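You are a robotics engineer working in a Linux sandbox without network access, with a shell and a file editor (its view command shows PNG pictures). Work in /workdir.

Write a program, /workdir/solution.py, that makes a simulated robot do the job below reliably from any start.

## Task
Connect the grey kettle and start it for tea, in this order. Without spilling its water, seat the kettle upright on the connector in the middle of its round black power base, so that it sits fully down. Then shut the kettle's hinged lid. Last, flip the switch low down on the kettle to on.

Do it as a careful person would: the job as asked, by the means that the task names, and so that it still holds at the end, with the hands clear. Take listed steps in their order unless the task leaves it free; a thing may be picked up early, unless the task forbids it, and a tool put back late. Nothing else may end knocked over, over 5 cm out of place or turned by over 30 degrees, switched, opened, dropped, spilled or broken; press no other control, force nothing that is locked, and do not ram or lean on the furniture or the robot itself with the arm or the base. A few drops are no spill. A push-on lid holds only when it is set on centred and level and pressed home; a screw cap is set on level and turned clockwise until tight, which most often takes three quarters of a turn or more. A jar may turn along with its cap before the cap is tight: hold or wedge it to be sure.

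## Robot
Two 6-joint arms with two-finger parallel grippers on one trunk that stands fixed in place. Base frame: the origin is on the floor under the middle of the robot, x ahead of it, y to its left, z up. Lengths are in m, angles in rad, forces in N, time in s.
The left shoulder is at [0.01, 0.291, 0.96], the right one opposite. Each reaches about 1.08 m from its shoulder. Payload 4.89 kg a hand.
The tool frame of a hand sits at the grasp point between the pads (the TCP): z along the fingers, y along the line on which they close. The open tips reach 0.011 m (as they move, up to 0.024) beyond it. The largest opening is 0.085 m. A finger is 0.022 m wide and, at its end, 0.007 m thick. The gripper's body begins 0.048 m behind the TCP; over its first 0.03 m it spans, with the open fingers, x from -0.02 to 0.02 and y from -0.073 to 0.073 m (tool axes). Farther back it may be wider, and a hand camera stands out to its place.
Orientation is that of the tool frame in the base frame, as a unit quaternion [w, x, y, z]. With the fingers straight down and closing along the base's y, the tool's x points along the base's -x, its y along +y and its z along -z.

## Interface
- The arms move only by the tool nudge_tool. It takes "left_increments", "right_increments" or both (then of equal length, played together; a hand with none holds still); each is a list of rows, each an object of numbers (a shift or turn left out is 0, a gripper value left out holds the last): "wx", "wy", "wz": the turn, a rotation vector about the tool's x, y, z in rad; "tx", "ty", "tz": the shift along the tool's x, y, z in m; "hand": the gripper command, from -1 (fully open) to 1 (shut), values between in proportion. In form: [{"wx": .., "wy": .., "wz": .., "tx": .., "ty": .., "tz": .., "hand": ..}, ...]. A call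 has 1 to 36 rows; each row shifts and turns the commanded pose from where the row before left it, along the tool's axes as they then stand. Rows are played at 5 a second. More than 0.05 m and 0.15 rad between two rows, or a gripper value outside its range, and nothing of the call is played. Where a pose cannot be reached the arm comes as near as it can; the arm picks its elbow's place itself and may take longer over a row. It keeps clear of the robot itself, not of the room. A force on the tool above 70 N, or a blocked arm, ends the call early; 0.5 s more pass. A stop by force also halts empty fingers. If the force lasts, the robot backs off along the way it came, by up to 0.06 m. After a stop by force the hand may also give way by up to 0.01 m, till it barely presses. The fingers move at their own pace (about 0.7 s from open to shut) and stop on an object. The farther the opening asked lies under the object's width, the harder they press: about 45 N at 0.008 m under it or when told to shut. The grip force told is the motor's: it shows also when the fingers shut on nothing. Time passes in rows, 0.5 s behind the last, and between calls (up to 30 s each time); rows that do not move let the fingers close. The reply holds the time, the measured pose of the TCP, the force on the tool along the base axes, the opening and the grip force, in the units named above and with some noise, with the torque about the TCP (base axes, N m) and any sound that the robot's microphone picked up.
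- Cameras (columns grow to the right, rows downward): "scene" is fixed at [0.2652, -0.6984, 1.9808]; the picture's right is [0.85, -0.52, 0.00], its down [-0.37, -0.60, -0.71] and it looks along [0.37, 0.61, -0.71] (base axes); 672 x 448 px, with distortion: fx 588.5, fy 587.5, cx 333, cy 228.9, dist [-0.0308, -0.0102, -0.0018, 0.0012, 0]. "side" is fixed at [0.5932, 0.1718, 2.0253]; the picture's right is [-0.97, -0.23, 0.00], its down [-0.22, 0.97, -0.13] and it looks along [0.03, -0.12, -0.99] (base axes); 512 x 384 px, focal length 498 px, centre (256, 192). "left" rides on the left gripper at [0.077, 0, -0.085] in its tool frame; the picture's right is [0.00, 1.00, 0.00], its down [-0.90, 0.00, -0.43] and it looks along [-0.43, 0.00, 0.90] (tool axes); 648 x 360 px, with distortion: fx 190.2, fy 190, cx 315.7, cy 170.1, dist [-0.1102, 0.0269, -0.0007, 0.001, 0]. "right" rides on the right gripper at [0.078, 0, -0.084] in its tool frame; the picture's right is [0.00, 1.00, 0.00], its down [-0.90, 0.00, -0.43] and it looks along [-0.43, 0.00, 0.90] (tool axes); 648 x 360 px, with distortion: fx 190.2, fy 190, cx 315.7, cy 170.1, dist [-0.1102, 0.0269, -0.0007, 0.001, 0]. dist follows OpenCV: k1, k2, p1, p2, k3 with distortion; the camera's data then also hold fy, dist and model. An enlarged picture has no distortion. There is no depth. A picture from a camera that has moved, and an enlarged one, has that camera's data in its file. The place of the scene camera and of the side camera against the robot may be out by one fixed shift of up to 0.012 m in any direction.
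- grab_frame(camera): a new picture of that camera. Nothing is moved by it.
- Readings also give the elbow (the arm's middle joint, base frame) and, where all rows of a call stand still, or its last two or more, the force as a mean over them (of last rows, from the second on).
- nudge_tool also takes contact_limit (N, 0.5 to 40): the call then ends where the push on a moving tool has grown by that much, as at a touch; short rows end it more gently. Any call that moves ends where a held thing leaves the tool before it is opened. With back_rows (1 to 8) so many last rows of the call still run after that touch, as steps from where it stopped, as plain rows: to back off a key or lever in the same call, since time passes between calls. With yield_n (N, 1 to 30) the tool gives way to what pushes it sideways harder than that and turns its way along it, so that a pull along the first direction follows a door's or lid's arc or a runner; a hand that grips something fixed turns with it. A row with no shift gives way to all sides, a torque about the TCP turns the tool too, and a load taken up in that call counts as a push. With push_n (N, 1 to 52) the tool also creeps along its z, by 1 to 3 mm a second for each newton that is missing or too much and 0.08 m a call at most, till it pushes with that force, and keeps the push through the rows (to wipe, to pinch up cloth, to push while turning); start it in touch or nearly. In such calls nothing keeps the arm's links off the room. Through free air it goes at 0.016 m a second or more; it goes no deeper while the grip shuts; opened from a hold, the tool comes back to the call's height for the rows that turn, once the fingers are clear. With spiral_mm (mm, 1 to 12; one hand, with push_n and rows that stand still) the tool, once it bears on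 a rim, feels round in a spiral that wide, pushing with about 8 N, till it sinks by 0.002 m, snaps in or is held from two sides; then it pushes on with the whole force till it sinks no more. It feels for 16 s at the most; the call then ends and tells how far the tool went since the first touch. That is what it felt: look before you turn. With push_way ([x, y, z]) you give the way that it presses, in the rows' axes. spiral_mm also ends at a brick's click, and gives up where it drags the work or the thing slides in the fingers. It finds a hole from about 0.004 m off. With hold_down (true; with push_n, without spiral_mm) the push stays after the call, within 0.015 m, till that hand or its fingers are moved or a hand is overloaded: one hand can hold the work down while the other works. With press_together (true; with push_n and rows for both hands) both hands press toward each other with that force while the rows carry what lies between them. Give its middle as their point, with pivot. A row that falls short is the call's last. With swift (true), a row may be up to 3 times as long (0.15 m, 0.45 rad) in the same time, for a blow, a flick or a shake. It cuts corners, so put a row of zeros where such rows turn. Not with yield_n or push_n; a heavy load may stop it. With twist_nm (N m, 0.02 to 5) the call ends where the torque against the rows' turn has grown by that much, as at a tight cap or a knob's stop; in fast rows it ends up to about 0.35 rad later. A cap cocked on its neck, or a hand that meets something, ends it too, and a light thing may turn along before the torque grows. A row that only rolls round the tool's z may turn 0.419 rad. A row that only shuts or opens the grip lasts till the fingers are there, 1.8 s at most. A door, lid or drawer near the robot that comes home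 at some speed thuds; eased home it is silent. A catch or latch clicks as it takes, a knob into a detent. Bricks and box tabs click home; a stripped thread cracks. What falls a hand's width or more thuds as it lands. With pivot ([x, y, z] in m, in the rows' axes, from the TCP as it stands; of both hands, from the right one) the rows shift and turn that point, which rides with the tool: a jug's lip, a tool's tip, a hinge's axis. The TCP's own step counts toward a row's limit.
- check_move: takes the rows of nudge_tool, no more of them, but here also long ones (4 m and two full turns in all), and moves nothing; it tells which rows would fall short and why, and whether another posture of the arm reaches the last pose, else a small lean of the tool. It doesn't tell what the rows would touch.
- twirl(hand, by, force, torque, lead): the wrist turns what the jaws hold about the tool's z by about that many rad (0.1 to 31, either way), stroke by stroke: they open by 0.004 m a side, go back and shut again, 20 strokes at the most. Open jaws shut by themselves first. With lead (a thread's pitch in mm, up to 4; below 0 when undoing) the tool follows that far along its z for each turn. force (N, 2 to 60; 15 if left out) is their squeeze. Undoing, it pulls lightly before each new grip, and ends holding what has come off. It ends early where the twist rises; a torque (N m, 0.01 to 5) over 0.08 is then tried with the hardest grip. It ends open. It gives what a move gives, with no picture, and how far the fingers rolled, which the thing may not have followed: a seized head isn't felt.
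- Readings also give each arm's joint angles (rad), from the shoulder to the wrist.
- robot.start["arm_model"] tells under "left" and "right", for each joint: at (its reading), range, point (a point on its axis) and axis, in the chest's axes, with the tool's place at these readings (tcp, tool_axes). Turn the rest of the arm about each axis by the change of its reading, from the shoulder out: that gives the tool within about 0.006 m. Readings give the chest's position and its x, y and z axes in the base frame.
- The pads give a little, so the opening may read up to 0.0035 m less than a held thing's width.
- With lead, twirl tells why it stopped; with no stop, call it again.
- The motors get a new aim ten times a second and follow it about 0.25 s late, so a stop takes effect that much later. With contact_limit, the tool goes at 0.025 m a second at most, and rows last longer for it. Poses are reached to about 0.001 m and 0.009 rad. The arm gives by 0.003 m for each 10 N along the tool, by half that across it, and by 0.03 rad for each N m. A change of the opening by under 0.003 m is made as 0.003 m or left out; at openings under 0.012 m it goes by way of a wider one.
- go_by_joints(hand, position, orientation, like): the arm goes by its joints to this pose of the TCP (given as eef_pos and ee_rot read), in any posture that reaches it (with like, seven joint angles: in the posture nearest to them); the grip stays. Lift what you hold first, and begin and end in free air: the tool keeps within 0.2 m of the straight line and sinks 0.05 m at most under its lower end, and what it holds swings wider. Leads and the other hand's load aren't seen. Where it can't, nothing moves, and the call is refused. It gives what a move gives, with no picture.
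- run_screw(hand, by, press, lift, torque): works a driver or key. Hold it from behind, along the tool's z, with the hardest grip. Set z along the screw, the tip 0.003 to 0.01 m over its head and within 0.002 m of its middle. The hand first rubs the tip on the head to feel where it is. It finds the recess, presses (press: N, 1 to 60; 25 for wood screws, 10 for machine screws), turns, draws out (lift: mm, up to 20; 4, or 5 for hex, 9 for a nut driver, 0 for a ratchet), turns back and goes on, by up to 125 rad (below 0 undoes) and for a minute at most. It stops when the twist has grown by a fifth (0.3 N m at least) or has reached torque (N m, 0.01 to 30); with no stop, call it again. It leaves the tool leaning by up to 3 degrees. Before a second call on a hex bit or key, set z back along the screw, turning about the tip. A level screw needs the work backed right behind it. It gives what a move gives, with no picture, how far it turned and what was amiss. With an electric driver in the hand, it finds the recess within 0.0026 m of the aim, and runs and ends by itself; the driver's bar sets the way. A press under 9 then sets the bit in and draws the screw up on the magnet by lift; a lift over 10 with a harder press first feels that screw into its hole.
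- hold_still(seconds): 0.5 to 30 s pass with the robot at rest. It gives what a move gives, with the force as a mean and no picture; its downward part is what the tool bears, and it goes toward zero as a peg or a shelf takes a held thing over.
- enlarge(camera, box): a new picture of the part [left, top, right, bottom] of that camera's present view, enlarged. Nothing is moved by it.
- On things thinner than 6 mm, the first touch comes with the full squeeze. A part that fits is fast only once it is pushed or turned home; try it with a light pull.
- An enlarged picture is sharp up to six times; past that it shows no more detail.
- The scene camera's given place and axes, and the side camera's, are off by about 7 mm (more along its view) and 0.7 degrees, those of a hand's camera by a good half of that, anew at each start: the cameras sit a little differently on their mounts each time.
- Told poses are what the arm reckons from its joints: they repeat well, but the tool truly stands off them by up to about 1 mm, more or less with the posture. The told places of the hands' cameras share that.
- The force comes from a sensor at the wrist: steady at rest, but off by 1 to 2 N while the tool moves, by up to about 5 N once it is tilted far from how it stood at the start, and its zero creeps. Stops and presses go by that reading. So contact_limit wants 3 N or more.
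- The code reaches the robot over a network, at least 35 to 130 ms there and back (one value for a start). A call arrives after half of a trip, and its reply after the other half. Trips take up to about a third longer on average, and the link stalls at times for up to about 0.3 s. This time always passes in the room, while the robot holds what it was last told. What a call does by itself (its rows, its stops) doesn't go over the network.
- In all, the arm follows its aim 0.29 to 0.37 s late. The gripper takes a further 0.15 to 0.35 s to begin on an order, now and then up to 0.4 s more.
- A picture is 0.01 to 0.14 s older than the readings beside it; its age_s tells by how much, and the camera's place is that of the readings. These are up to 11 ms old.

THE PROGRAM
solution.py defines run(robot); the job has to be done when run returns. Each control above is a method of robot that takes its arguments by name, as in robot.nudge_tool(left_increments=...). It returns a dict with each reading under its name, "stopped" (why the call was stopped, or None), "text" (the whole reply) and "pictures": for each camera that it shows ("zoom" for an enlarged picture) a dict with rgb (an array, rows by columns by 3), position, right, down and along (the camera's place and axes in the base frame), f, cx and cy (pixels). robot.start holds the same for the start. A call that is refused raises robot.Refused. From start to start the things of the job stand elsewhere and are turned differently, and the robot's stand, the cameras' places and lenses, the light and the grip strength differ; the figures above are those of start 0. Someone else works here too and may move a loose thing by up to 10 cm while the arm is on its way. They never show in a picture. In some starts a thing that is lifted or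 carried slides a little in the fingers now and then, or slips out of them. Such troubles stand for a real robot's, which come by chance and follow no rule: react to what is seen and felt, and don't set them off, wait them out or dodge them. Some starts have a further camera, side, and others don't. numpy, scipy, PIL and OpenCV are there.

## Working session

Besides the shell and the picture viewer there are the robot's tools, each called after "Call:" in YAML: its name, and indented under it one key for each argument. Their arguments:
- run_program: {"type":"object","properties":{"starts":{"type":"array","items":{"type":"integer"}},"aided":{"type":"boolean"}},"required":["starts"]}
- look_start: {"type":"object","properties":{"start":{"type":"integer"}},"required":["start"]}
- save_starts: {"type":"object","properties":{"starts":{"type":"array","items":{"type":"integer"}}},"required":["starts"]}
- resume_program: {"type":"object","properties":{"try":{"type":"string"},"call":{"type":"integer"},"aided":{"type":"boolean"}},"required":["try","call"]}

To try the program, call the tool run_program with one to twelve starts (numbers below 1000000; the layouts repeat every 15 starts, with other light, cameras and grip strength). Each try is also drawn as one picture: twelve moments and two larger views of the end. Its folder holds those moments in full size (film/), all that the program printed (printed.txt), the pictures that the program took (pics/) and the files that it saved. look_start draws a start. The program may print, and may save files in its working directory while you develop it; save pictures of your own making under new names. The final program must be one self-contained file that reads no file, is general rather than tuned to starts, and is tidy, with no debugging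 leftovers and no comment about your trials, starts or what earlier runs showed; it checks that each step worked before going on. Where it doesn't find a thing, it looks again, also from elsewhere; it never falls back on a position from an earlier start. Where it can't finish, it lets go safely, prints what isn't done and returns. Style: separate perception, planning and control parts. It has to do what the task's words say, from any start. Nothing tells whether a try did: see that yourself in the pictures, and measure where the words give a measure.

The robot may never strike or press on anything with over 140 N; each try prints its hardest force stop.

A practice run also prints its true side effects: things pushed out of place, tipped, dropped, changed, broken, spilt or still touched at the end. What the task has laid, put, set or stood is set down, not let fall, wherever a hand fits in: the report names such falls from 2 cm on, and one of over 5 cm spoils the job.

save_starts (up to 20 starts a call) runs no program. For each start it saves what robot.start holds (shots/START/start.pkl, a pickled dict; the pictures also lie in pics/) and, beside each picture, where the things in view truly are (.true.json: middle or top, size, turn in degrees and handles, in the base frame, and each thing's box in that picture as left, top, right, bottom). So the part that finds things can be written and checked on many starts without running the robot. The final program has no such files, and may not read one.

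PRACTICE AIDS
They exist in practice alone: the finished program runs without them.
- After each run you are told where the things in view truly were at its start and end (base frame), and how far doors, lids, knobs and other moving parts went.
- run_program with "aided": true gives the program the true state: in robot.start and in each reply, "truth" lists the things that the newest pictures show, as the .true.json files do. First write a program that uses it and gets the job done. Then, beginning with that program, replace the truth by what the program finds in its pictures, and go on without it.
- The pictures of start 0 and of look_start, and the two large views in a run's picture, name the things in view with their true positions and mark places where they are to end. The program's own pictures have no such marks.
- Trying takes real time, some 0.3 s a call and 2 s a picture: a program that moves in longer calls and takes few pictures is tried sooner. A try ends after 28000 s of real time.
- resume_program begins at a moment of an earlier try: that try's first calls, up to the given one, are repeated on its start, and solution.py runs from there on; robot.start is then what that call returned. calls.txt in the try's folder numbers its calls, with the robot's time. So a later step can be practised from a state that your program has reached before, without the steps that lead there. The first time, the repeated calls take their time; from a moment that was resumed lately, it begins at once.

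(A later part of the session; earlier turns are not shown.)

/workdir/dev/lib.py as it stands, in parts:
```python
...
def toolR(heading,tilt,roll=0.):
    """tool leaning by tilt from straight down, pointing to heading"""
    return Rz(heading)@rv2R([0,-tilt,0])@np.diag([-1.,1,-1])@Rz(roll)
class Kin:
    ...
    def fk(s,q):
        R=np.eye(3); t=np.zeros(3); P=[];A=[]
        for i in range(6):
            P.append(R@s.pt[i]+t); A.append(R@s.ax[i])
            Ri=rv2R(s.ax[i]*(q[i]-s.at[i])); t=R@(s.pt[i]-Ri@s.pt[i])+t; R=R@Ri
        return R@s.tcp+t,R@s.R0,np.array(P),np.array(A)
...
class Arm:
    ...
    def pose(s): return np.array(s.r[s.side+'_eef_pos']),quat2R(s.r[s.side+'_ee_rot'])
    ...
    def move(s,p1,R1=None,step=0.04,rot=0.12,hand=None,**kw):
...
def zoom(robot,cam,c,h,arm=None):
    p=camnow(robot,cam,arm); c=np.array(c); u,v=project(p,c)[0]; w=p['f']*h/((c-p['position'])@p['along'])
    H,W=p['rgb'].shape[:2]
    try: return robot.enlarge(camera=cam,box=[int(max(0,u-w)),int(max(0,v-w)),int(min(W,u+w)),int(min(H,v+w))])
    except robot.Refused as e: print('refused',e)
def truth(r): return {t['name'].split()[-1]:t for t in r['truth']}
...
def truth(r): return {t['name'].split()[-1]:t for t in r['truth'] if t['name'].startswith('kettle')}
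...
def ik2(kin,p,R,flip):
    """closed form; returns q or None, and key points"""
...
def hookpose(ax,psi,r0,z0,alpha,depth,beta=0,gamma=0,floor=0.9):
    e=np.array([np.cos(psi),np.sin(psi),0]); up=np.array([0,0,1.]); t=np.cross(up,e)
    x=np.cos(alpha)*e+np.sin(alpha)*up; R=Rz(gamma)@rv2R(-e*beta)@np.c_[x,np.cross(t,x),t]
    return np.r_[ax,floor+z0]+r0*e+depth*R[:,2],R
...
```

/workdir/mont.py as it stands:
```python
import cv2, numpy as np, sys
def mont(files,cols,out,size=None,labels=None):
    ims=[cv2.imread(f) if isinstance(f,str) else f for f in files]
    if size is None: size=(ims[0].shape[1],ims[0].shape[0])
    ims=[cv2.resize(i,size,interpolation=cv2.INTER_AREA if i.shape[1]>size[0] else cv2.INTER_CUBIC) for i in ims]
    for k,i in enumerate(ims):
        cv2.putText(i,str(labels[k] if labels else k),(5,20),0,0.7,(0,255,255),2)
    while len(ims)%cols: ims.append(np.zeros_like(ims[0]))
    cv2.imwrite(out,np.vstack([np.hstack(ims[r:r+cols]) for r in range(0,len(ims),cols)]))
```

View /workdir/view/m_side.png

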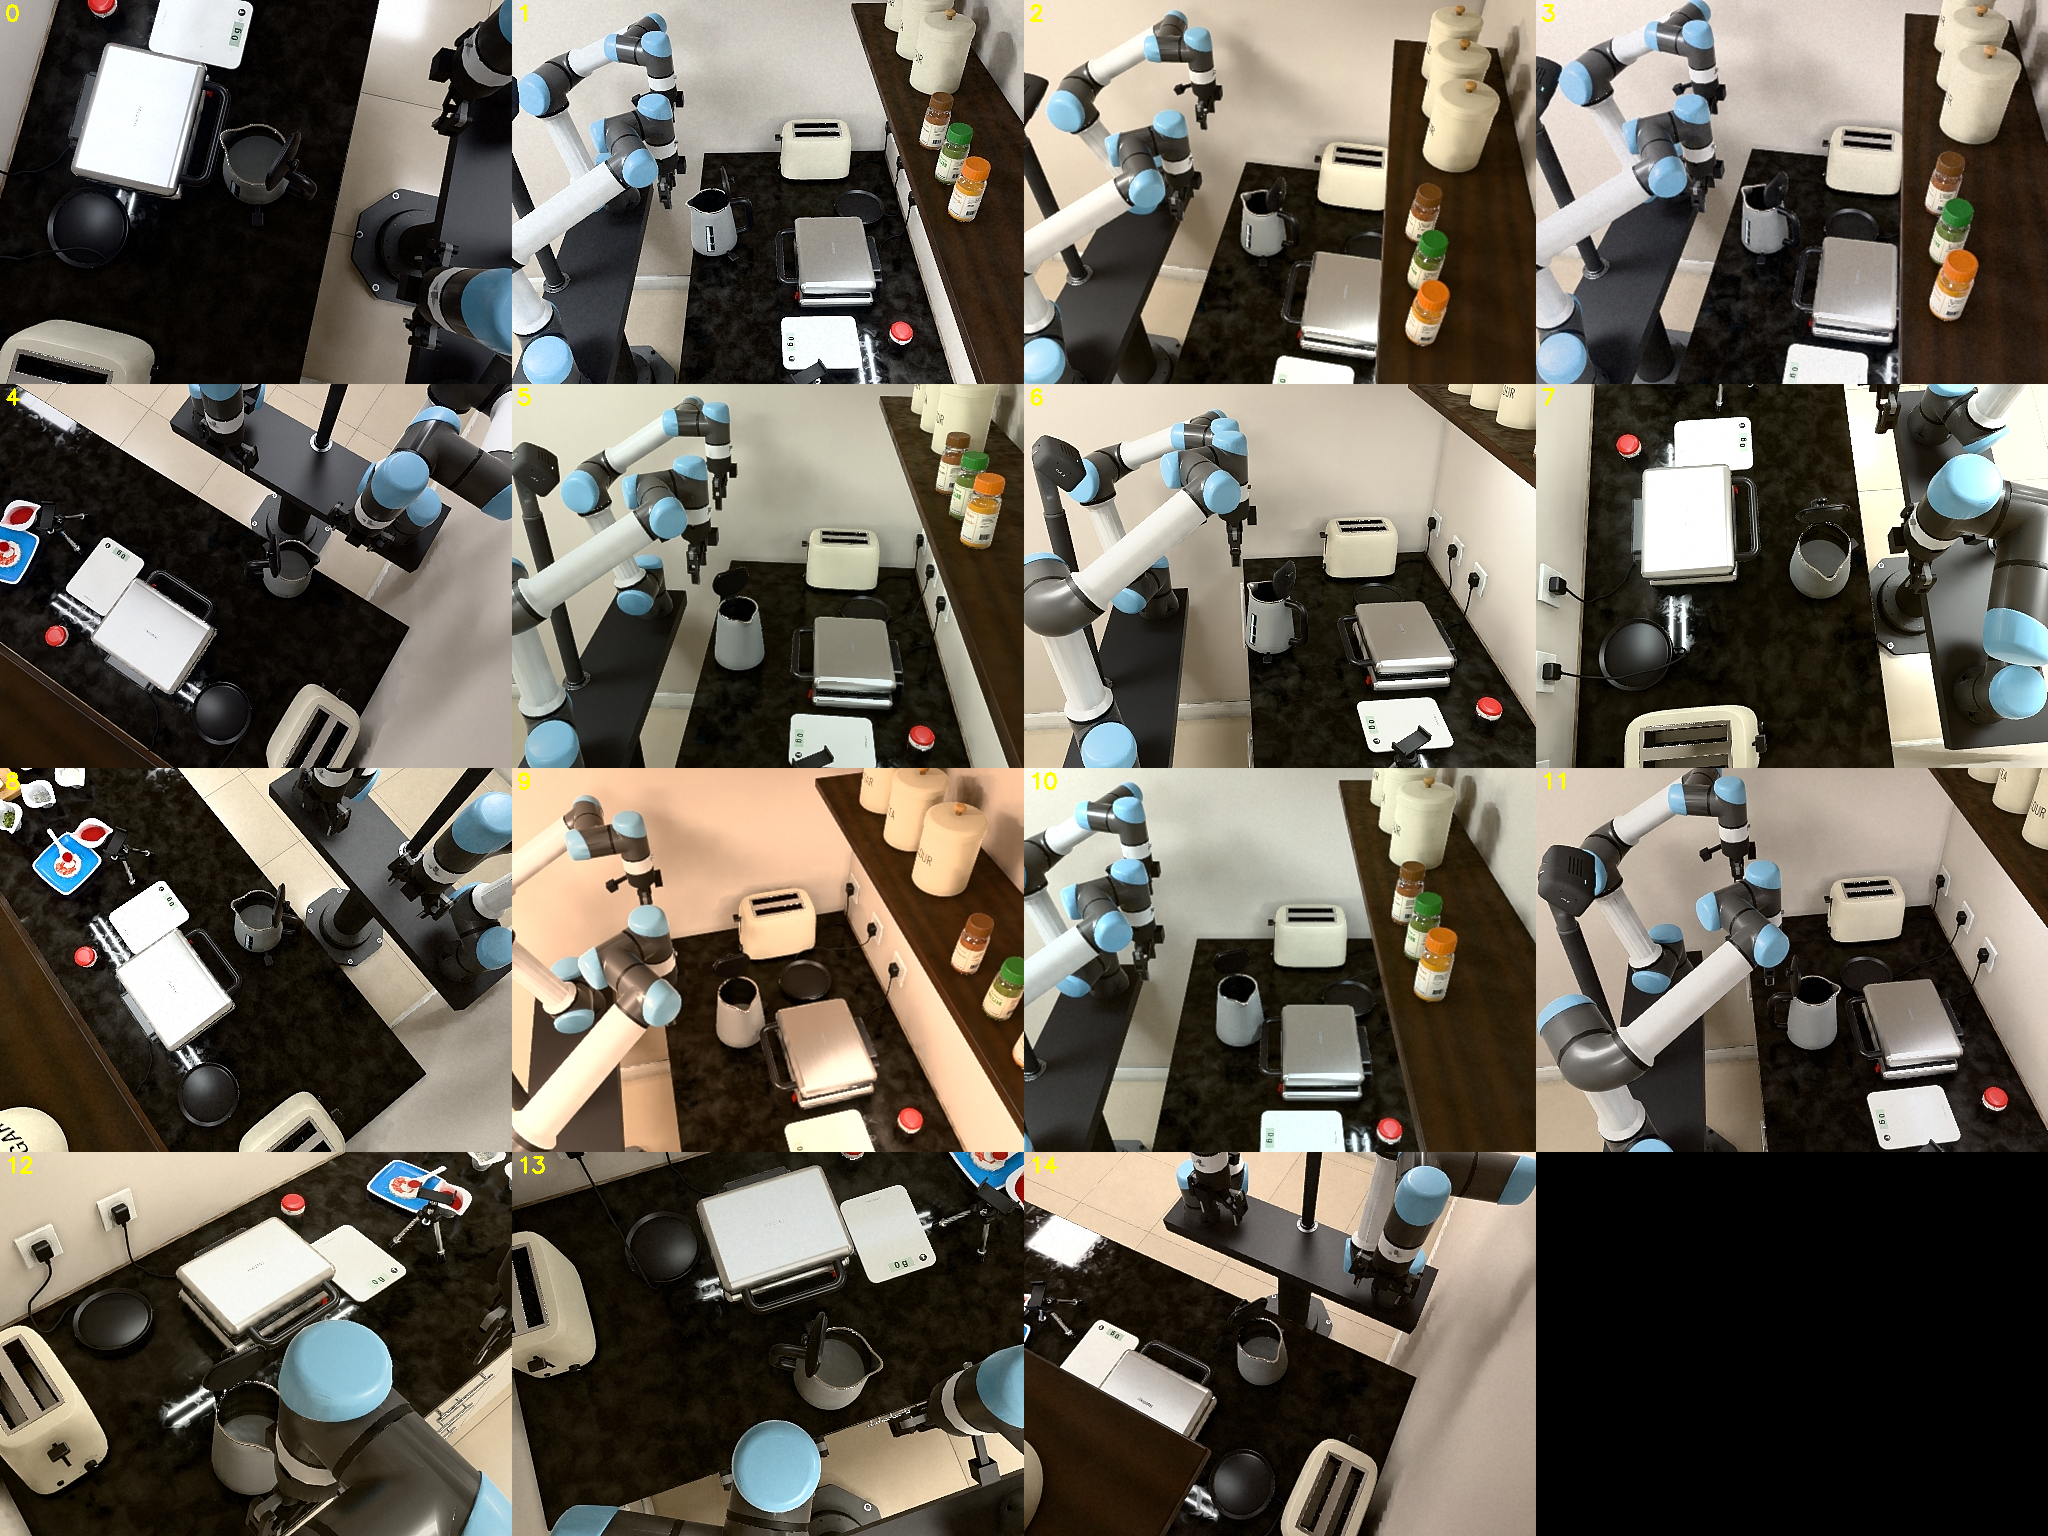

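View /workdir/view/m_left.png

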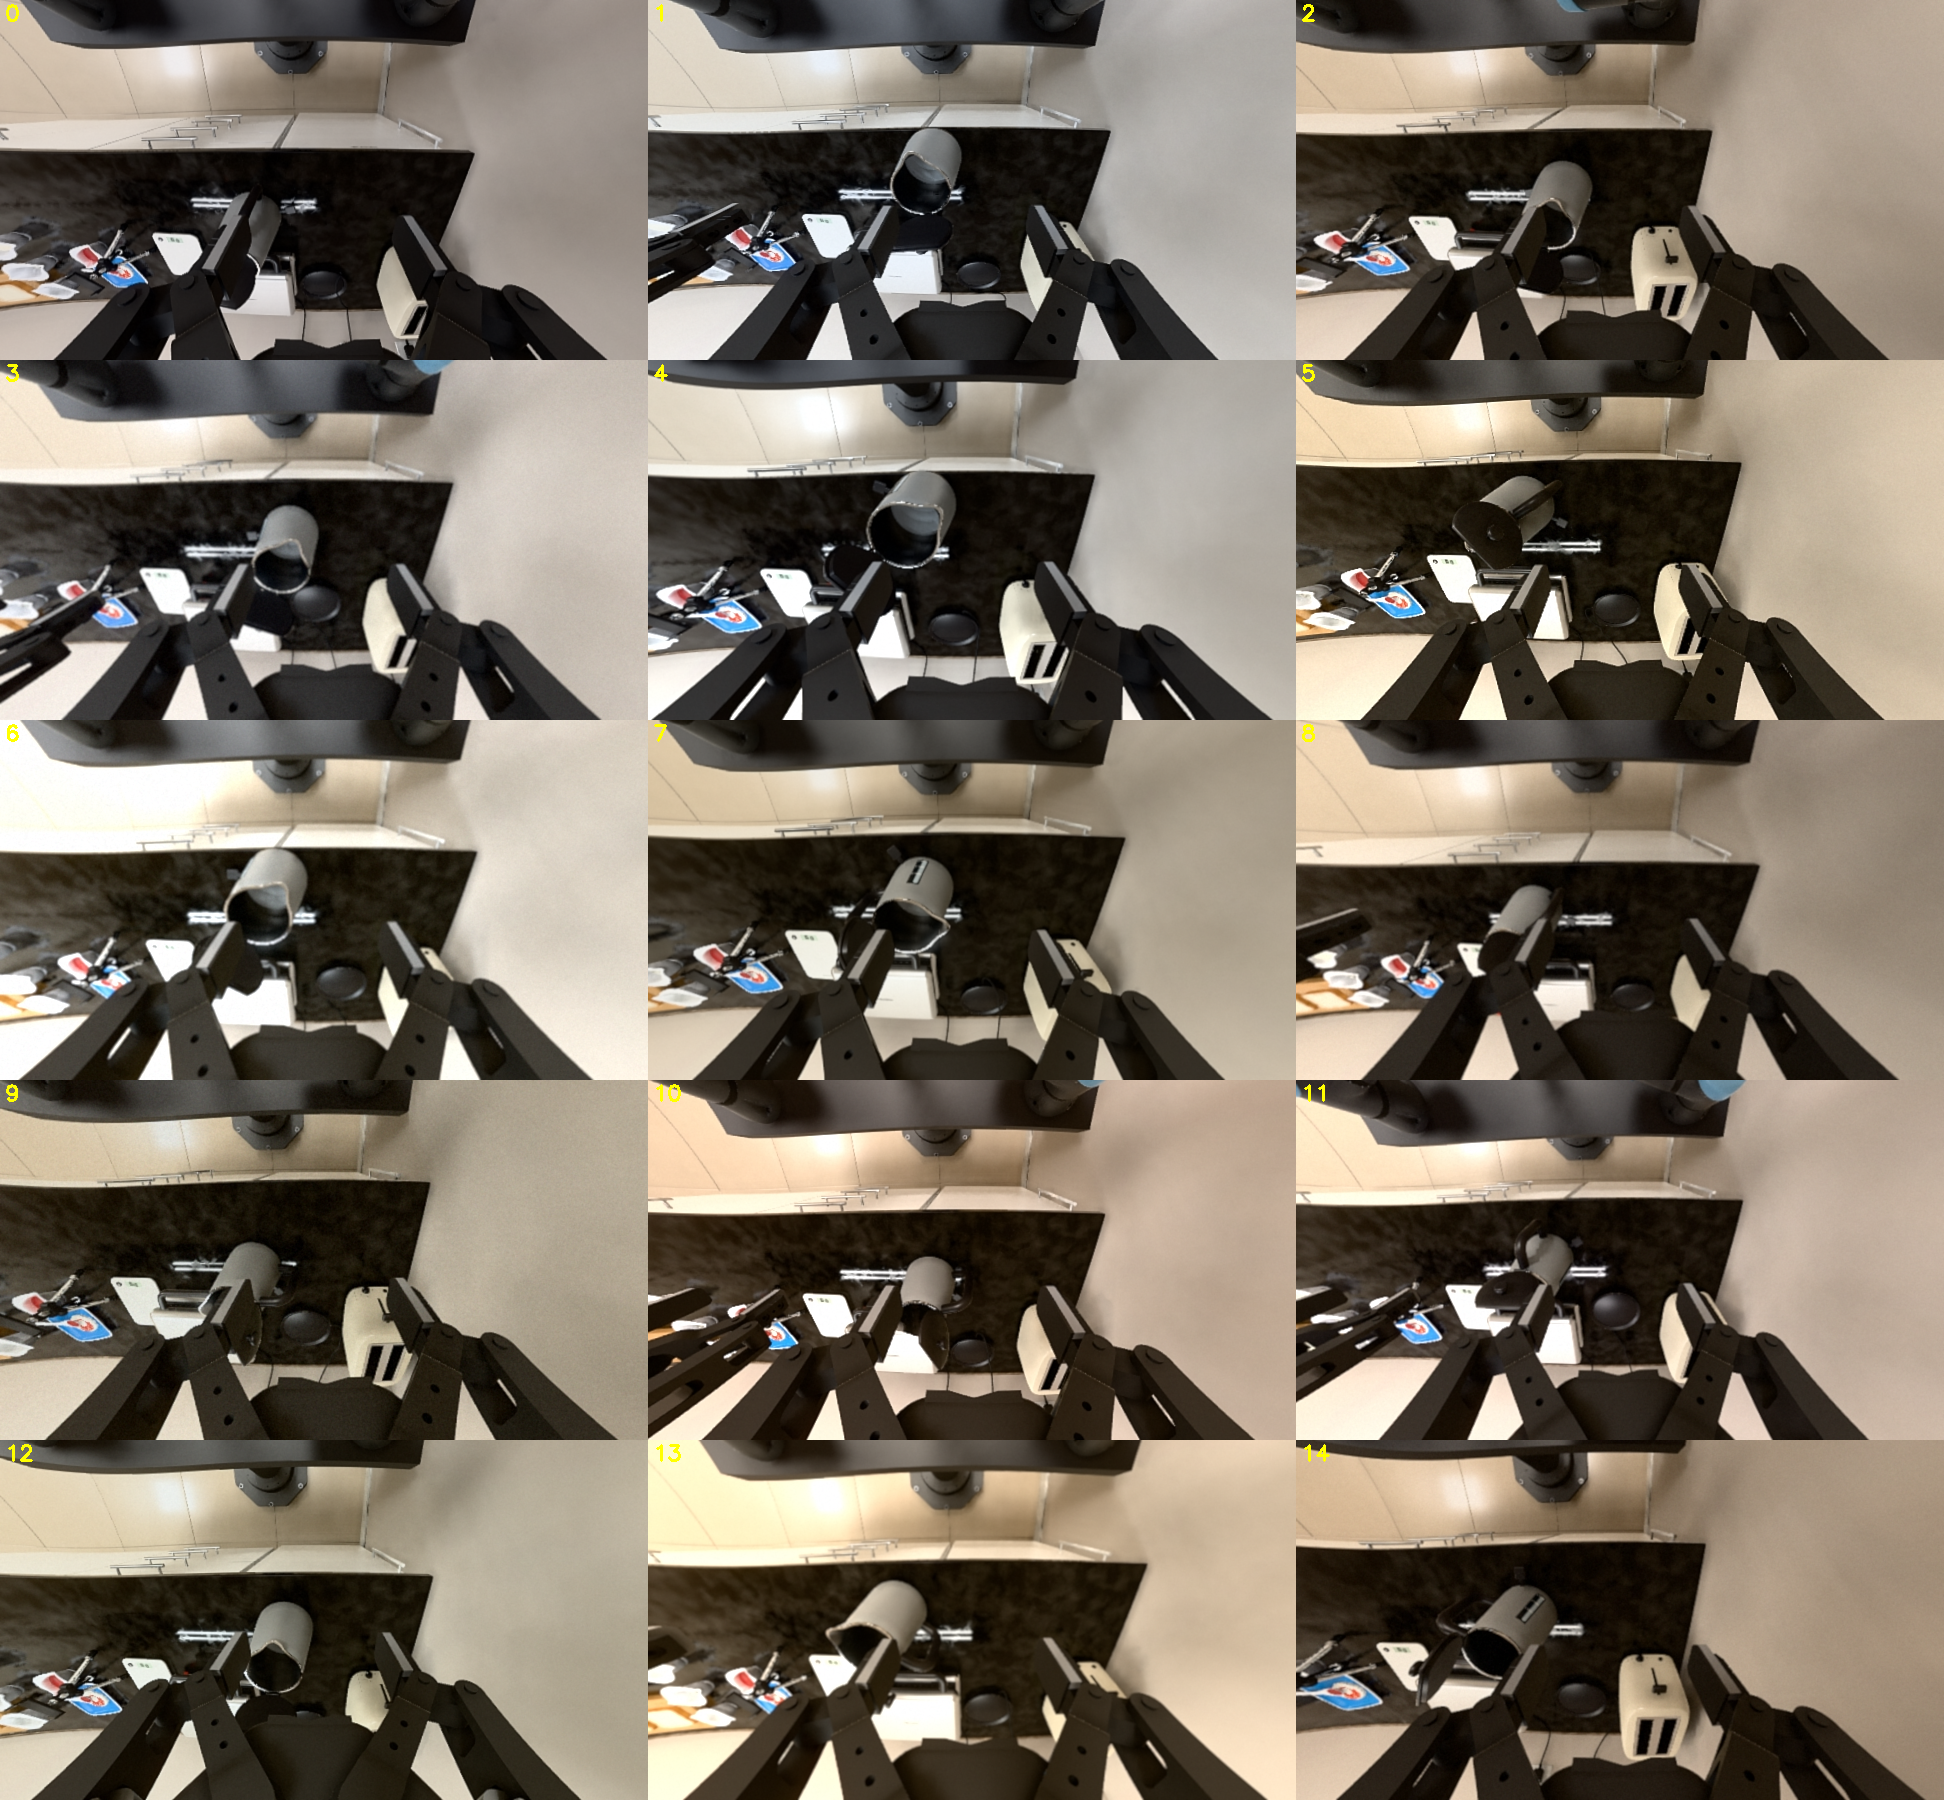

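```bash
cd /workdir/dev; cat > e3.py <<'EOF'
def run(robot):
    L=Arm(robot,'left'); Rr=Arm(robot,'right'); rad=np.radians; data=[]
    Rr.move([0.3,-0.4,1.35]); L.r=Rr.r
    def keep(tag,r,name):
        p=r['pictures'][name]; data.append(dict(tag=tag,pic=p,truth=r.get('truth'),pose=L.pose()))
    for tag,p,h,t,ro in [('A',[0.36,0.12,1.40],0,25,0),('B',[0.45,0.22,1.38],-60,20,0),('C',[0.45,-0.02,1.38],60,25,0),('D',[0.68,0.2,1.34],0,25,0),('E',[0.66,0.2,1.34],0,25,80)]:
        L.move(p,toolR(rad(h),rad(t),rad(ro)),step=0.045,rot=0.14)
        keep(tag,robot.grab_frame(camera='left'),'left')
        keep(tag+'z',robot.enlarge(camera='left',box=[170,10,462,240]),'zoom')
        if tag=='D':
            T=truth(robot.start); 
            if 'base' in T: keep('Db',zoom(robot,'left',T['base']['centre'],0.16,L),'zoom')
    pickle.dump(data,open('data.pkl','wb'))
EOF
cat lib.py e3.py > ../solution.py
python - <<'EOF'
from lib import *
s=pickle.load(open('../shots/0/start.pkl','rb')); k=Kin(s,'left'); rad=np.radians
print(k.pt,k.ax,k.lim,k.at)
for tag,p,h,t,ro in [('A',[0.36,0.12,1.40],0,25,0),('B',[0.45,0.22,1.38],-60,20,0),('C',[0.45,-0.02,1.38],60,25,0),('D',[0.68,0.2,1.34],0,25,0),('E',[0.66,0.2,1.34],0,25,80)]:
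    q=ik2(k,np.array(p),toolR(rad(h),rad(t),rad(ro)),0); print(tag,q,k.fk(q)[2][2:].round(2).tolist())
print(hasattr(cv2,'SIFT_create'),cv2.__version__)
EOF
```

```text
[[ 0.0602  0.42    0.9601]
 [ 0.0104  0.2913  0.9601]
 [-0.0314  0.4479  1.3742]
 [ 0.3044  0.318   1.5293]
 [ 0.2585  0.1996  1.5293]
 [ 0.3518  0.1635  1.4294]] [[ 0.      0.     -1.    ]
 [ 0.3607  0.9327  0.    ]
 [ 0.3607  0.9327  0.    ]
 [-0.3607 -0.9327  0.    ]
 [ 0.9327 -0.3607  0.0004]
 [-0.0004  0.0002  1.    ]] [[-2.9671  2.9671]
 [-1.6581  1.9548]
 [ 0.0349  2.8623]
 [-1.1519  4.7648]
 [-2.9671  2.9671]
 [-3.0543  3.0543]] [ 0.3688 -0.2267  1.3907  1.1645  1.5708  0.3684]
A [ 0.606  -0.2182  1.2279  1.3757  1.814   0.5611] [[-0.02, 0.47, 1.37], [0.25, 0.28, 1.58], [0.18, 0.17, 1.58], [0.3, 0.12, 1.53]]
B [-0.0166 -0.1927  1.1895  1.1719  1.2672 -1.0366] [[-0.02, 0.41, 1.38], [0.31, 0.42, 1.59], [0.31, 0.29, 1.59], [0.43, 0.26, 1.51]]Traceback (most recent call last):
  File "<stdin>", line 5, in <module>
  File "/workdir/dev/lib.py", line 25, in fk
    Ri=rv2R(s.ax[i]*(q[i]-s.at[i])); t=R@(s.pt[i]-Ri@s.pt[i])+t; R=R@Ri
                     ~^^^
TypeError: 'NoneType' object is not subscriptable
```

```bash
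cd /workdir/dev; python - <<'EOF'
from lib import *
s=pickle.load(open('../shots/0/start.pkl','rb')); k=Kin(s,'left'); rad=np.radians
for tag,p,h,t,ro in [('C',[0.40,0.05,1.34],50,25,0),('C',[0.40,0.05,1.34],40,35,0),('D',[0.68,0.2,1.34],0,25,0),('D',[0.68,0.22,1.30],0,35,0),('E',[0.66,0.2,1.34],0,25,80),('lid',[1.05,0.24,1.15],0,45,0),('lid',[1.05,0.24,1.15],0,55,0),('lid',[1.05,0.24,1.15],-10,60,0),('lid',[1.0,0.2,1.21],0,60,0),('lid',[1.0,0.2,1.21],0,75,0),('sw',[0.93,0.27,0.96],-15,30,0)]:
    q=ik2(k,np.array(p),toolR(rad(h),rad(t),rad(ro)),0); print(tag,p,h,t,q,None if q is None else k.fk(q)[2][2:].round(2).tolist())
for psi in(-120,-135,-150):
  for beta in (0,10,20):
    p,R=hookpose([1.05,0.24],rad(psi),0.1215,0.125,rad(44),0.006,rad(beta),floor=0.945); q=ik2(k,p,R,1); print(psi,beta,q,None if q is None else k.fk(q)[2][2:].round(3).tolist())
print(hasattr(cv2,'SIFT_create'),cv2.__version__)
EOF
```

```text
C [0.4, 0.05, 1.34] 50 25 [0.7641 0.1437 0.9449 1.0579 2.0062 1.6439] [[0.1, 0.37, 1.38], [0.35, 0.13, 1.56], [0.26, 0.04, 1.56], [0.36, 0.0, 1.47]]
C [0.4, 0.05, 1.34] 40 35 [0.8371 0.0854 1.0863 1.1966 2.1813 1.5278] [[0.08, 0.39, 1.38], [0.32, 0.12, 1.54], [0.23, 0.04, 1.54], [0.34, -0.0, 1.46]]
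D [0.68, 0.2, 1.34] 0 25 [0.1611 0.2134 0.9863 1.6311 1.6388 0.1466] [[0.15, 0.4, 1.38], [0.51, 0.34, 1.52], [0.49, 0.21, 1.52], [0.62, 0.2, 1.47]]
D [0.68, 0.22, 1.3] 0 35 [0.1337 0.0788 1.3446 2.0302 1.6475 0.11  ] [[0.09, 0.41, 1.38], [0.48, 0.36, 1.44], [0.46, 0.23, 1.44], [0.6, 0.22, 1.42]]
E [0.66, 0.2, 1.34] 0 25 [ 0.1672  0.1645  1.0458  1.6413  1.6413 -1.2441] [[0.13, 0.4, 1.38], [0.49, 0.34, 1.52], [0.47, 0.22, 1.52], [0.6, 0.2, 1.47]]
lid [1.05, 0.24, 1.15] 0 45 [0.0556 1.0835 0.2518 2.12   1.6103 0.0396] [[0.43, 0.39, 1.16], [0.82, 0.37, 1.25], [0.81, 0.24, 1.25], [0.95, 0.24, 1.25]]
lid [1.05, 0.24, 1.15] 0 55 [0.0575 0.973  0.578  2.5103 1.6182 0.0333] [[0.41, 0.39, 1.2], [0.8, 0.37, 1.21], [0.79, 0.24, 1.21], [0.93, 0.24, 1.23]]
lid [1.05, 0.24, 1.15] -10 60 [ 0.012   0.941   0.6953  2.6778  1.4304 -0.0816] [[0.4, 0.41, 1.21], [0.79, 0.4, 1.18], [0.79, 0.28, 1.18], [0.93, 0.26, 1.22]]
lid [1.0, 0.2, 1.21] 0 60 [0.1158 0.8126 0.7777 2.6347 1.6713 0.0583] [[0.37, 0.38, 1.25], [0.76, 0.33, 1.24], [0.74, 0.21, 1.24], [0.88, 0.2, 1.28]]
lid [1.0, 0.2, 1.21] 0 75 [0.1196 0.8359 0.9115 3.0547 1.6866 0.0313] [[0.37, 0.38, 1.24], [0.76, 0.33, 1.18], [0.74, 0.2, 1.18], [0.86, 0.2, 1.25]]
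sw [0.93, 0.27, 0.96] -15 30 [-0.0206  0.7759  1.1663  2.4486  1.4312 -0.2459] [[0.36, 0.42, 1.26], [0.72, 0.43, 1.12], [0.73, 0.3, 1.12], [0.86, 0.29, 1.08]]
-120 0 [ 0.0454  0.9346  0.7451  0.109  -1.0927 -0.8027] [[0.401, 0.397, 1.213], [0.791, 0.38, 1.17], [0.785, 0.253, 1.17], [0.871, 0.203, 1.07]]
-120 10 [ 0.0476  1.0262  0.471  -0.2693 -1.1028 -0.892 ] [[0.423, 0.396, 1.18], [0.813, 0.377, 1.209], [0.807, 0.25, 1.209], [0.873, 0.202, 1.094]]
-120 20 None None
-135 0 [-0.0479  0.9343  0.7456  0.1092 -0.7377 -0.8027] [[0.402, 0.429, 1.213], [0.791, 0.448, 1.17], [0.797, 0.321, 1.17], [0.868, 0.25, 1.07]]
-135 10 [-0.0443  1.0536  0.4214 -0.3511 -0.7578 -0.9902] [[0.429, 0.429, 1.17], [0.819, 0.446, 1.208], [0.825, 0.32, 1.208], [0.869, 0.249, 1.094]]
-135 20 None None
-150 0 [-0.1284  1.0274  0.5685  0.0252 -0.3954 -0.8027] [[0.422, 0.46, 1.18], [0.81, 0.51, 1.17], [0.827, 0.384, 1.17], [0.877, 0.297, 1.07]]
-150 10 None None
-150 20 None None
True 4.12.0
```

```bash
cd /workdir/dev; sed -i "s/('C',\[0.45,-0.02,1.38\],60,25,0)/('C',[0.40,0.03,1.34],45,30,0)/" e3.py; cat lib.py e3.py > ../solution.py
```

```text
(no output)
```

Call:
run_program:
  starts: [15,16,17,18,19,20,21,22,23,24,25,27]
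  aided: true

```text
start 15: the program ran to its end; ended at 17 s after 17 calls; force stops 0; side effects: none; picture: runs/012_start15/film.png
truly, at the start (base frame, m): kettle middle [0.604, -0.012, 0.998], turned 163.0 degrees; kettle base middle [0.974, 0.189, 0.911], turned 50.0 degrees; kettle lid middle [0.583, -0.006, 1.156], turned to 82.0 degrees (shut 0.0, open 82.0); kettle switch middle [0.609, 0.087, 0.922], turned to 0.0 degrees (shut 0.0, open 14.0)
truly, at the end (base frame, m): kettle middle [0.604, -0.012, 0.998], turned 163.0 degrees; kettle base middle [0.974, 0.189, 0.911], turned 50.0 degrees; kettle lid middle [0.583, -0.006, 1.156], turned to 82.0 degrees (shut 0.0, open 82.0); kettle switch middle [0.609, 0.087, 0.922], turned to 0.0 degrees (shut 0.0, open 14.0)
truly, parts that move: kettle lid turns from 0 (shut) to 82 (open) degrees: 82 at the start, 82 to 82 on the way, 82 at the end; kettle switch turns from 0 (shut) to 14 (open) degrees: 0 at the start, 0 to 0 on the way, 0 at the end

start 16: the program ran to its end; ended at 16 s after 17 calls; force stops 0; side effects: none; picture: runs/012_start16/film.png
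truly, at the start (base frame, m): kettle middle [0.494, 0.09, 0.998], turned 8.0 degrees; kettle base middle [0.987, 0.232, 0.911], turned -108.0 degrees; kettle lid middle [0.516, 0.094, 1.156], turned to 82.0 degrees (shut 0.0, open 82.0); kettle switch middle [0.531, -0.002, 0.922], turned to 0.0 degrees (shut 0.0, open 14.0)
truly, at the end (base frame, m): kettle middle [0.494, 0.09, 0.998], turned 8.0 degrees; kettle base middle [0.987, 0.232, 0.911], turned -108.0 degrees; kettle lid middle [0.516, 0.094, 1.156], turned to 82.0 degrees (shut 0.0, open 82.0); kettle switch middle [0.531, -0.002, 0.922], turned to 0.0 degrees (shut 0.0, open 14.0); toaster lever middle [0.811, 0.48, 1.026], slid to -0.0 (shut 0.0, open 0.076)
truly, parts that move: kettle lid turns from 0 (shut) to 82 (open) degrees: 82 at the start, 82 to 82 on the way, 82 at the end; kettle switch turns from 0 (shut) to 14 (open) degrees: 0 at the start, 0 to 0 on the way, 0 at the end; toaster lever slides from 0 (shut) to 76 (open) mm: -0 at the start, -0 to -0 on the way, -0 at the end

start 17: the program ran to its end; ended at 17 s after 17 calls; force stops 0; side effects: none; picture: runs/012_start17/film.png
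truly, at the start (base frame, m): kettle middle [0.579, 0.176, 0.998], turned -19.0 degrees; kettle base middle [0.925, 0.19, 0.911], turned 64.0 degrees; kettle lid middle [0.6, 0.17, 1.156], turned to 82.0 degrees (shut 0.0, open 82.0); kettle switch middle [0.569, 0.077, 0.922], turned to 0.0 degrees (shut 0.0, open 14.0)
truly, at the end (base frame, m): kettle middle [0.579, 0.176, 0.998], turned -19.0 degrees; kettle base middle [0.925, 0.19, 0.911], turned 64.0 degrees; kettle lid middle [0.6, 0.17, 1.156], turned to 82.0 degrees (shut 0.0, open 82.0); kettle switch middle [0.569, 0.077, 0.922], turned to 0.0 degrees (shut 0.0, open 14.0); toaster lever middle [0.811, 0.48, 1.026], slid to -0.0 (shut 0.0, open 0.076)
truly, parts that move: kettle lid turns from 0 (shut) to 82 (open) degrees: 82 at the start, 82 to 82 on the way, 82 at the end; kettle switch turns from 0 (shut) to 14 (open) degrees: 0 at the start, 0 to 0 on the way, 0 at the end; toaster lever slides from 0 (shut) to 76 (open) mm: -0 at the start, -0 to -0 on the way, -0 at the end

start 18: the program ran to its end; ended at 16 s after 17 calls; force stops 0; side effects: none; picture: runs/012_start18/film.png
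truly, at the start (base frame, m): kettle middle [0.514, 0.128, 0.998], turned -25.0 degrees; kettle base middle [0.769, 0.212, 0.911], turned -96.0 degrees; kettle lid middle [0.534, 0.119, 1.156], turned to 82.0 degrees (shut 0.0, open 82.0); kettle switch middle [0.494, 0.03, 0.922], turned to 0.0 degrees (shut 0.0, open 14.0)
truly, at the end (base frame, m): kettle middle [0.514, 0.128, 0.998], turned -25.0 degrees; kettle base middle [0.769, 0.212, 0.911], turned -96.0 degrees; kettle lid middle [0.534, 0.119, 1.156], turned to 82.0 degrees (shut 0.0, open 82.0); kettle switch middle [0.494, 0.03, 0.922], turned to 0.0 degrees (shut 0.0, open 14.0); toaster lever middle [0.761, 0.48, 1.026], slid to -0.0 (shut 0.0, open 0.076)
truly, parts that move: kettle lid turns from 0 (shut) to 82 (open) degrees: 82 at the start, 82 to 82 on the way, 82 at the end; kettle switch turns from 0 (shut) to 14 (open) degrees: 0 at the start, 0 to 0 on the way, 0 at the end; toaster lever slides from 0 (shut) to 76 (open) mm: -0 at the start, -0 to -0 on the way, -0 at the end; sandwich press lid turns from 0 (shut) to 100 (open) degrees: -0 at the start, -0 to -0 on the way, -0 at the end

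start 19: the program ran to its end; ended at 16 s after 17 calls; force stops 0; side effects: none; picture: runs/012_start19/film.png
truly, at the start (base frame, m): kettle middle [0.482, 0.145, 0.998], turned -53.0 degrees; kettle base middle [0.935, 0.232, 0.911], turned 69.0 degrees; kettle lid middle [0.496, 0.128, 1.156], turned to 82.0 degrees (shut 0.0, open 82.0); kettle switch middle [0.42, 0.067, 0.922], turned to 0.0 degrees (shut 0.0, open 14.0)
truly, at the end (base frame, m): kettle middle [0.482, 0.145, 0.998], turned -53.0 degrees; kettle base middle [0.935, 0.232, 0.911], turned 69.0 degrees; kettle lid middle [0.496, 0.128, 1.156], turned to 82.0 degrees (shut 0.0, open 82.0); kettle switch middle [0.42, 0.067, 0.922], turned to 0.0 degrees (shut 0.0, open 14.0); toaster lever middle [0.811, 0.48, 1.026], slid to -0.0 (shut 0.0, open 0.076)
truly, parts that move: kettle lid turns from 0 (shut) to 82 (open) degrees: 82 at the start, 82 to 82 on the way, 82 at the end; kettle switch turns from 0 (shut) to 14 (open) degrees: 0 at the start, 0 to 0 on the way, 0 at the end; toaster lever slides from 0 (shut) to 76 (open) mm: -0 at the start, -0 to -0 on the way, -0 at the end

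start 20: the program ran to its end; ended at 16 s after 17 calls; force stops 0; side effects: none; picture: runs/012_start20/film.png
truly, at the start (base frame, m): kettle middle [0.438, 0.077, 0.998], turned 120.0 degrees; kettle base middle [0.87, 0.305, 0.911], turned -180.0 degrees; kettle lid middle [0.427, 0.096, 1.156], turned to 82.0 degrees (shut 0.0, open 82.0); kettle switch middle [0.51, 0.146, 0.922], turned to 0.0 degrees (shut 0.0, open 14.0)
truly, at the end (base frame, m): kettle middle [0.438, 0.077, 0.998], turned 120.0 degrees; kettle base middle [0.87, 0.305, 0.911], turned -180.0 degrees; kettle lid middle [0.427, 0.096, 1.156], turned to 82.0 degrees (shut 0.0, open 82.0); kettle switch middle [0.51, 0.146, 0.922], turned to 0.0 degrees (shut 0.0, open 14.0); sandwich press lid middle [0.793, -0.01, 0.993], turned to -0.0 degrees (shut 0.0, open 100.0)
truly, parts that move: kettle lid turns from 0 (shut) to 82 (open) degrees: 82 at the start, 82 to 82 on the way, 82 at the end; kettle switch turns from 0 (shut) to 14 (open) degrees: 0 at the start, 0 to 0 on the way, 0 at the end; sandwich press lid turns from 0 (shut) to 100 (open) degrees: -0 at the start, -0 to -0 on the way, -0 at the end

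start 21: the program ran to its end; ended at 17 s after 17 calls; force stops 0; side effects: none; picture: runs/012_start21/film.png
truly, at the start (base frame, m): kettle middle [0.489, 0.04, 0.998], turned -38.0 degrees; kettle base middle [0.867, 0.251, 0.911], turned -116.0 degrees; kettle lid middle [0.506, 0.027, 1.156], turned to 82.0 degrees (shut 0.0, open 82.0); kettle switch middle [0.449, -0.051, 0.922], turned to 0.0 degrees (shut 0.0, open 14.0)
truly, at the end (base frame, m): kettle middle [0.489, 0.04, 0.998], turned -38.0 degrees; kettle base middle [0.867, 0.251, 0.911], turned -116.0 degrees; kettle lid middle [0.506, 0.027, 1.156], turned to 82.0 degrees (shut 0.0, open 82.0); kettle switch middle [0.449, -0.051, 0.922], turned to 0.0 degrees (shut 0.0, open 14.0); toaster lever middle [0.811, 0.48, 1.026], slid to -0.0 (shut 0.0, open 0.076)
truly, parts that move: kettle lid turns from 0 (shut) to 82 (open) degrees: 82 at the start, 82 to 82 on the way, 82 at the end; kettle switch turns from 0 (shut) to 14 (open) degrees: 0 at the start, 0 to 0 on the way, 0 at the end; toaster lever slides from 0 (shut) to 76 (open) mm: -0 at the start, -0 to -0 on the way, -0 at the end

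start 22: the program ran to its end; ended at 15 s after 17 calls; force stops 0; side effects: none; picture: runs/012_start22/film.png
truly, at the start (base frame, m): kettle middle [0.475, 0.04, 0.998], turned -86.0 degrees; kettle base middle [0.95, 0.255, 0.911], turned 96.0 degrees; kettle lid middle [0.477, 0.018, 1.156], turned to 82.0 degrees (shut 0.0, open 82.0); kettle switch middle [0.38, 0.009, 0.922], turned to 0.0 degrees (shut 0.0, open 14.0)
truly, at the end (base frame, m): kettle middle [0.475, 0.04, 0.998], turned -86.0 degrees; kettle base middle [0.95, 0.255, 0.911], turned 96.0 degrees; kettle lid middle [0.477, 0.018, 1.156], turned to 82.0 degrees (shut 0.0, open 82.0); kettle switch middle [0.38, 0.009, 0.922], turned to 0.0 degrees (shut 0.0, open 14.0); toaster lever middle [0.761, 0.48, 1.026], slid to -0.0 (shut 0.0, open 0.076)
truly, parts that move: kettle lid turns from 0 (shut) to 82 (open) degrees: 82 at the start, 82 to 82 on the way, 82 at the end; kettle switch turns from 0 (shut) to 14 (open) degrees: 0 at the start, 0 to 0 on the way, 0 at the end; toaster lever slides from 0 (shut) to 76 (open) mm: -0 at the start, -0 to -0 on the way, -0 at the end; sandwich press lid turns from 0 (shut) to 100 (open) degrees: -0 at the start, -0 to -0 on the way, -0 at the end

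start 23: the program ran to its end; ended at 15 s after 17 calls; force stops 0; side effects: none; picture: runs/012_start23/film.png
truly, at the start (base frame, m): kettle middle [0.558, -0.051, 0.998], turned 130.0 degrees; kettle base middle [1.004, 0.243, 0.911], turned -36.0 degrees; kettle lid middle [0.543, -0.034, 1.156], turned to 82.0 degrees (shut 0.0, open 82.0); kettle switch middle [0.617, 0.029, 0.922], turned to 0.0 degrees (shut 0.0, open 14.0)
truly, at the end (base frame, m): kettle middle [0.558, -0.051, 0.998], turned 130.0 degrees; kettle base middle [1.004, 0.243, 0.911], turned -36.0 degrees; kettle lid middle [0.543, -0.034, 1.156], turned to 82.0 degrees (shut 0.0, open 82.0); kettle switch middle [0.617, 0.029, 0.922], turned to 0.0 degrees (shut 0.0, open 14.0)
truly, parts that move: kettle lid turns from 0 (shut) to 82 (open) degrees: 82 at the start, 82 to 82 on the way, 82 at the end; kettle switch turns from 0 (shut) to 14 (open) degrees: 0 at the start, 0 to 0 on the way, 0 at the end

start 24: the program ran to its end; ended at 17 s after 17 calls; force stops 0; side effects: none; picture: runs/012_start24/film.png
truly, at the start (base frame, m): kettle middle [0.577, 0.149, 0.998], turned 96.0 degrees; kettle base middle [0.84, 0.261, 0.911], turned 4.0 degrees; kettle lid middle [0.574, 0.171, 1.156], turned to 82.0 degrees (shut 0.0, open 82.0); kettle switch middle [0.671, 0.184, 0.922], turned to 0.0 degrees (shut 0.0, open 14.0)
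truly, at the end (base frame, m): kettle middle [0.577, 0.149, 0.998], turned 96.0 degrees; kettle base middle [0.84, 0.261, 0.911], turned 4.0 degrees; kettle lid middle [0.574, 0.171, 1.156], turned to 82.0 degrees (shut 0.0, open 82.0); kettle switch middle [0.671, 0.184, 0.922], turned to 0.0 degrees (shut 0.0, open 14.0); toaster lever middle [0.761, 0.48, 1.026], slid to -0.0 (shut 0.0, open 0.076)
truly, parts that move: kettle lid turns from 0 (shut) to 82 (open) degrees: 82 at the start, 82 to 82 on the way, 82 at the end; kettle switch turns from 0 (shut) to 14 (open) degrees: 0 at the start, 0 to 0 on the way, 0 at the end; toaster lever slides from 0 (shut) to 76 (open) mm: -0 at the start, -0 to -0 on the way, -0 at the end; sandwich press lid turns from 0 (shut) to 100 (open) degrees: -0 at the start, -0 to -0 on the way, -0 at the end

start 25: the program ran to its end; ended at 16 s after 17 calls; force stops 0; side effects: none; picture: runs/012_start25/film.png
truly, at the start (base frame, m): kettle middle [0.59, 0.108, 0.998], turned 110.0 degrees; kettle base middle [0.969, 0.219, 0.911], turned 83.0 degrees; kettle lid middle [0.582, 0.129, 1.156], turned to 82.0 degrees (shut 0.0, open 82.0); kettle switch middle [0.673, 0.164, 0.922], turned to 0.0 degrees (shut 0.0, open 14.0)
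truly, at the end (base frame, m): kettle middle [0.59, 0.108, 0.998], turned 110.0 degrees; kettle base middle [0.969, 0.219, 0.911], turned 83.0 degrees; kettle lid middle [0.582, 0.129, 1.156], turned to 82.0 degrees (shut 0.0, open 82.0); kettle switch middle [0.673, 0.164, 0.922], turned to 0.0 degrees (shut 0.0, open 14.0); toaster lever middle [0.811, 0.48, 1.026], slid to -0.0 (shut 0.0, open 0.076)
truly, parts that move: kettle lid turns from 0 (shut) to 82 (open) degrees: 82 at the start, 82 to 82 on the way, 82 at the end; kettle switch turns from 0 (shut) to 14 (open) degrees: 0 at the start, 0 to 0 on the way, 0 at the end; toaster lever slides from 0 (shut) to 76 (open) mm: -0 at the start, -0 to -0 on the way, -0 at the end

start 27: the program ran to its end; ended at 16 s after 17 calls; force stops 0; side effects: none; picture: runs/012_start27/film.png
truly, at the start (base frame, m): kettle middle [0.62, 0.19, 0.998], turned -7.0 degrees; kettle base middle [1.05, 0.24, 0.911], turned -67.0 degrees; kettle lid middle [0.642, 0.188, 1.156], turned to 82.0 degrees (shut 0.0, open 82.0); kettle switch middle [0.633, 0.092, 0.922], turned to 0.0 degrees (shut 0.0, open 14.0)
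truly, at the end (base frame, m): kettle middle [0.62, 0.19, 0.998], turned -7.0 degrees; kettle base middle [1.05, 0.24, 0.911], turned -67.0 degrees; kettle lid middle [0.642, 0.188, 1.156], turned to 82.0 degrees (shut 0.0, open 82.0); kettle switch middle [0.633, 0.092, 0.922], turned to 0.0 degrees (shut 0.0, open 14.0)
truly, parts that move: kettle lid turns from 0 (shut) to 82 (open) degrees: 82 at the start, 82 to 82 on the way, 82 at the end; kettle switch turns from 0 (shut) to 14 (open) degrees: 0 at the start, 0 to 0 on the way, 0 at the end
```

```bash
cd /workdir; python - <<'EOF'
from mont import mont
import pickle,numpy as np,glob
g=lambda p:(255*(p['rgb'][:,:,::-1]/255.)**0.7).astype(np.uint8)
d=pickle.load(open('runs/012_start15/data.pkl','rb'))
print([(x['tag'],x['pic']['rgb'].shape,round(x['pic']['f'])) for x in d])
mont([g(x['pic']) for x in d],3,'view/a.png',(648,400),[x['tag'] for x in d])
EOF
```

```text
[('A', (360, 648, 3), 190), ('Az', (359, 648, 3), 268), ('B', (360, 648, 3), 190), ('Bz', (359, 648, 3), 268), ('C', (360, 648, 3), 190), ('Cz', (359, 648, 3), 268), ('D', (360, 648, 3), 190), ('Dz', (359, 648, 3), 268), ('Db', (359, 648, 3), 664), ('E', (360, 648, 3), 190), ('Ez', (359, 648, 3), 268)]
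```

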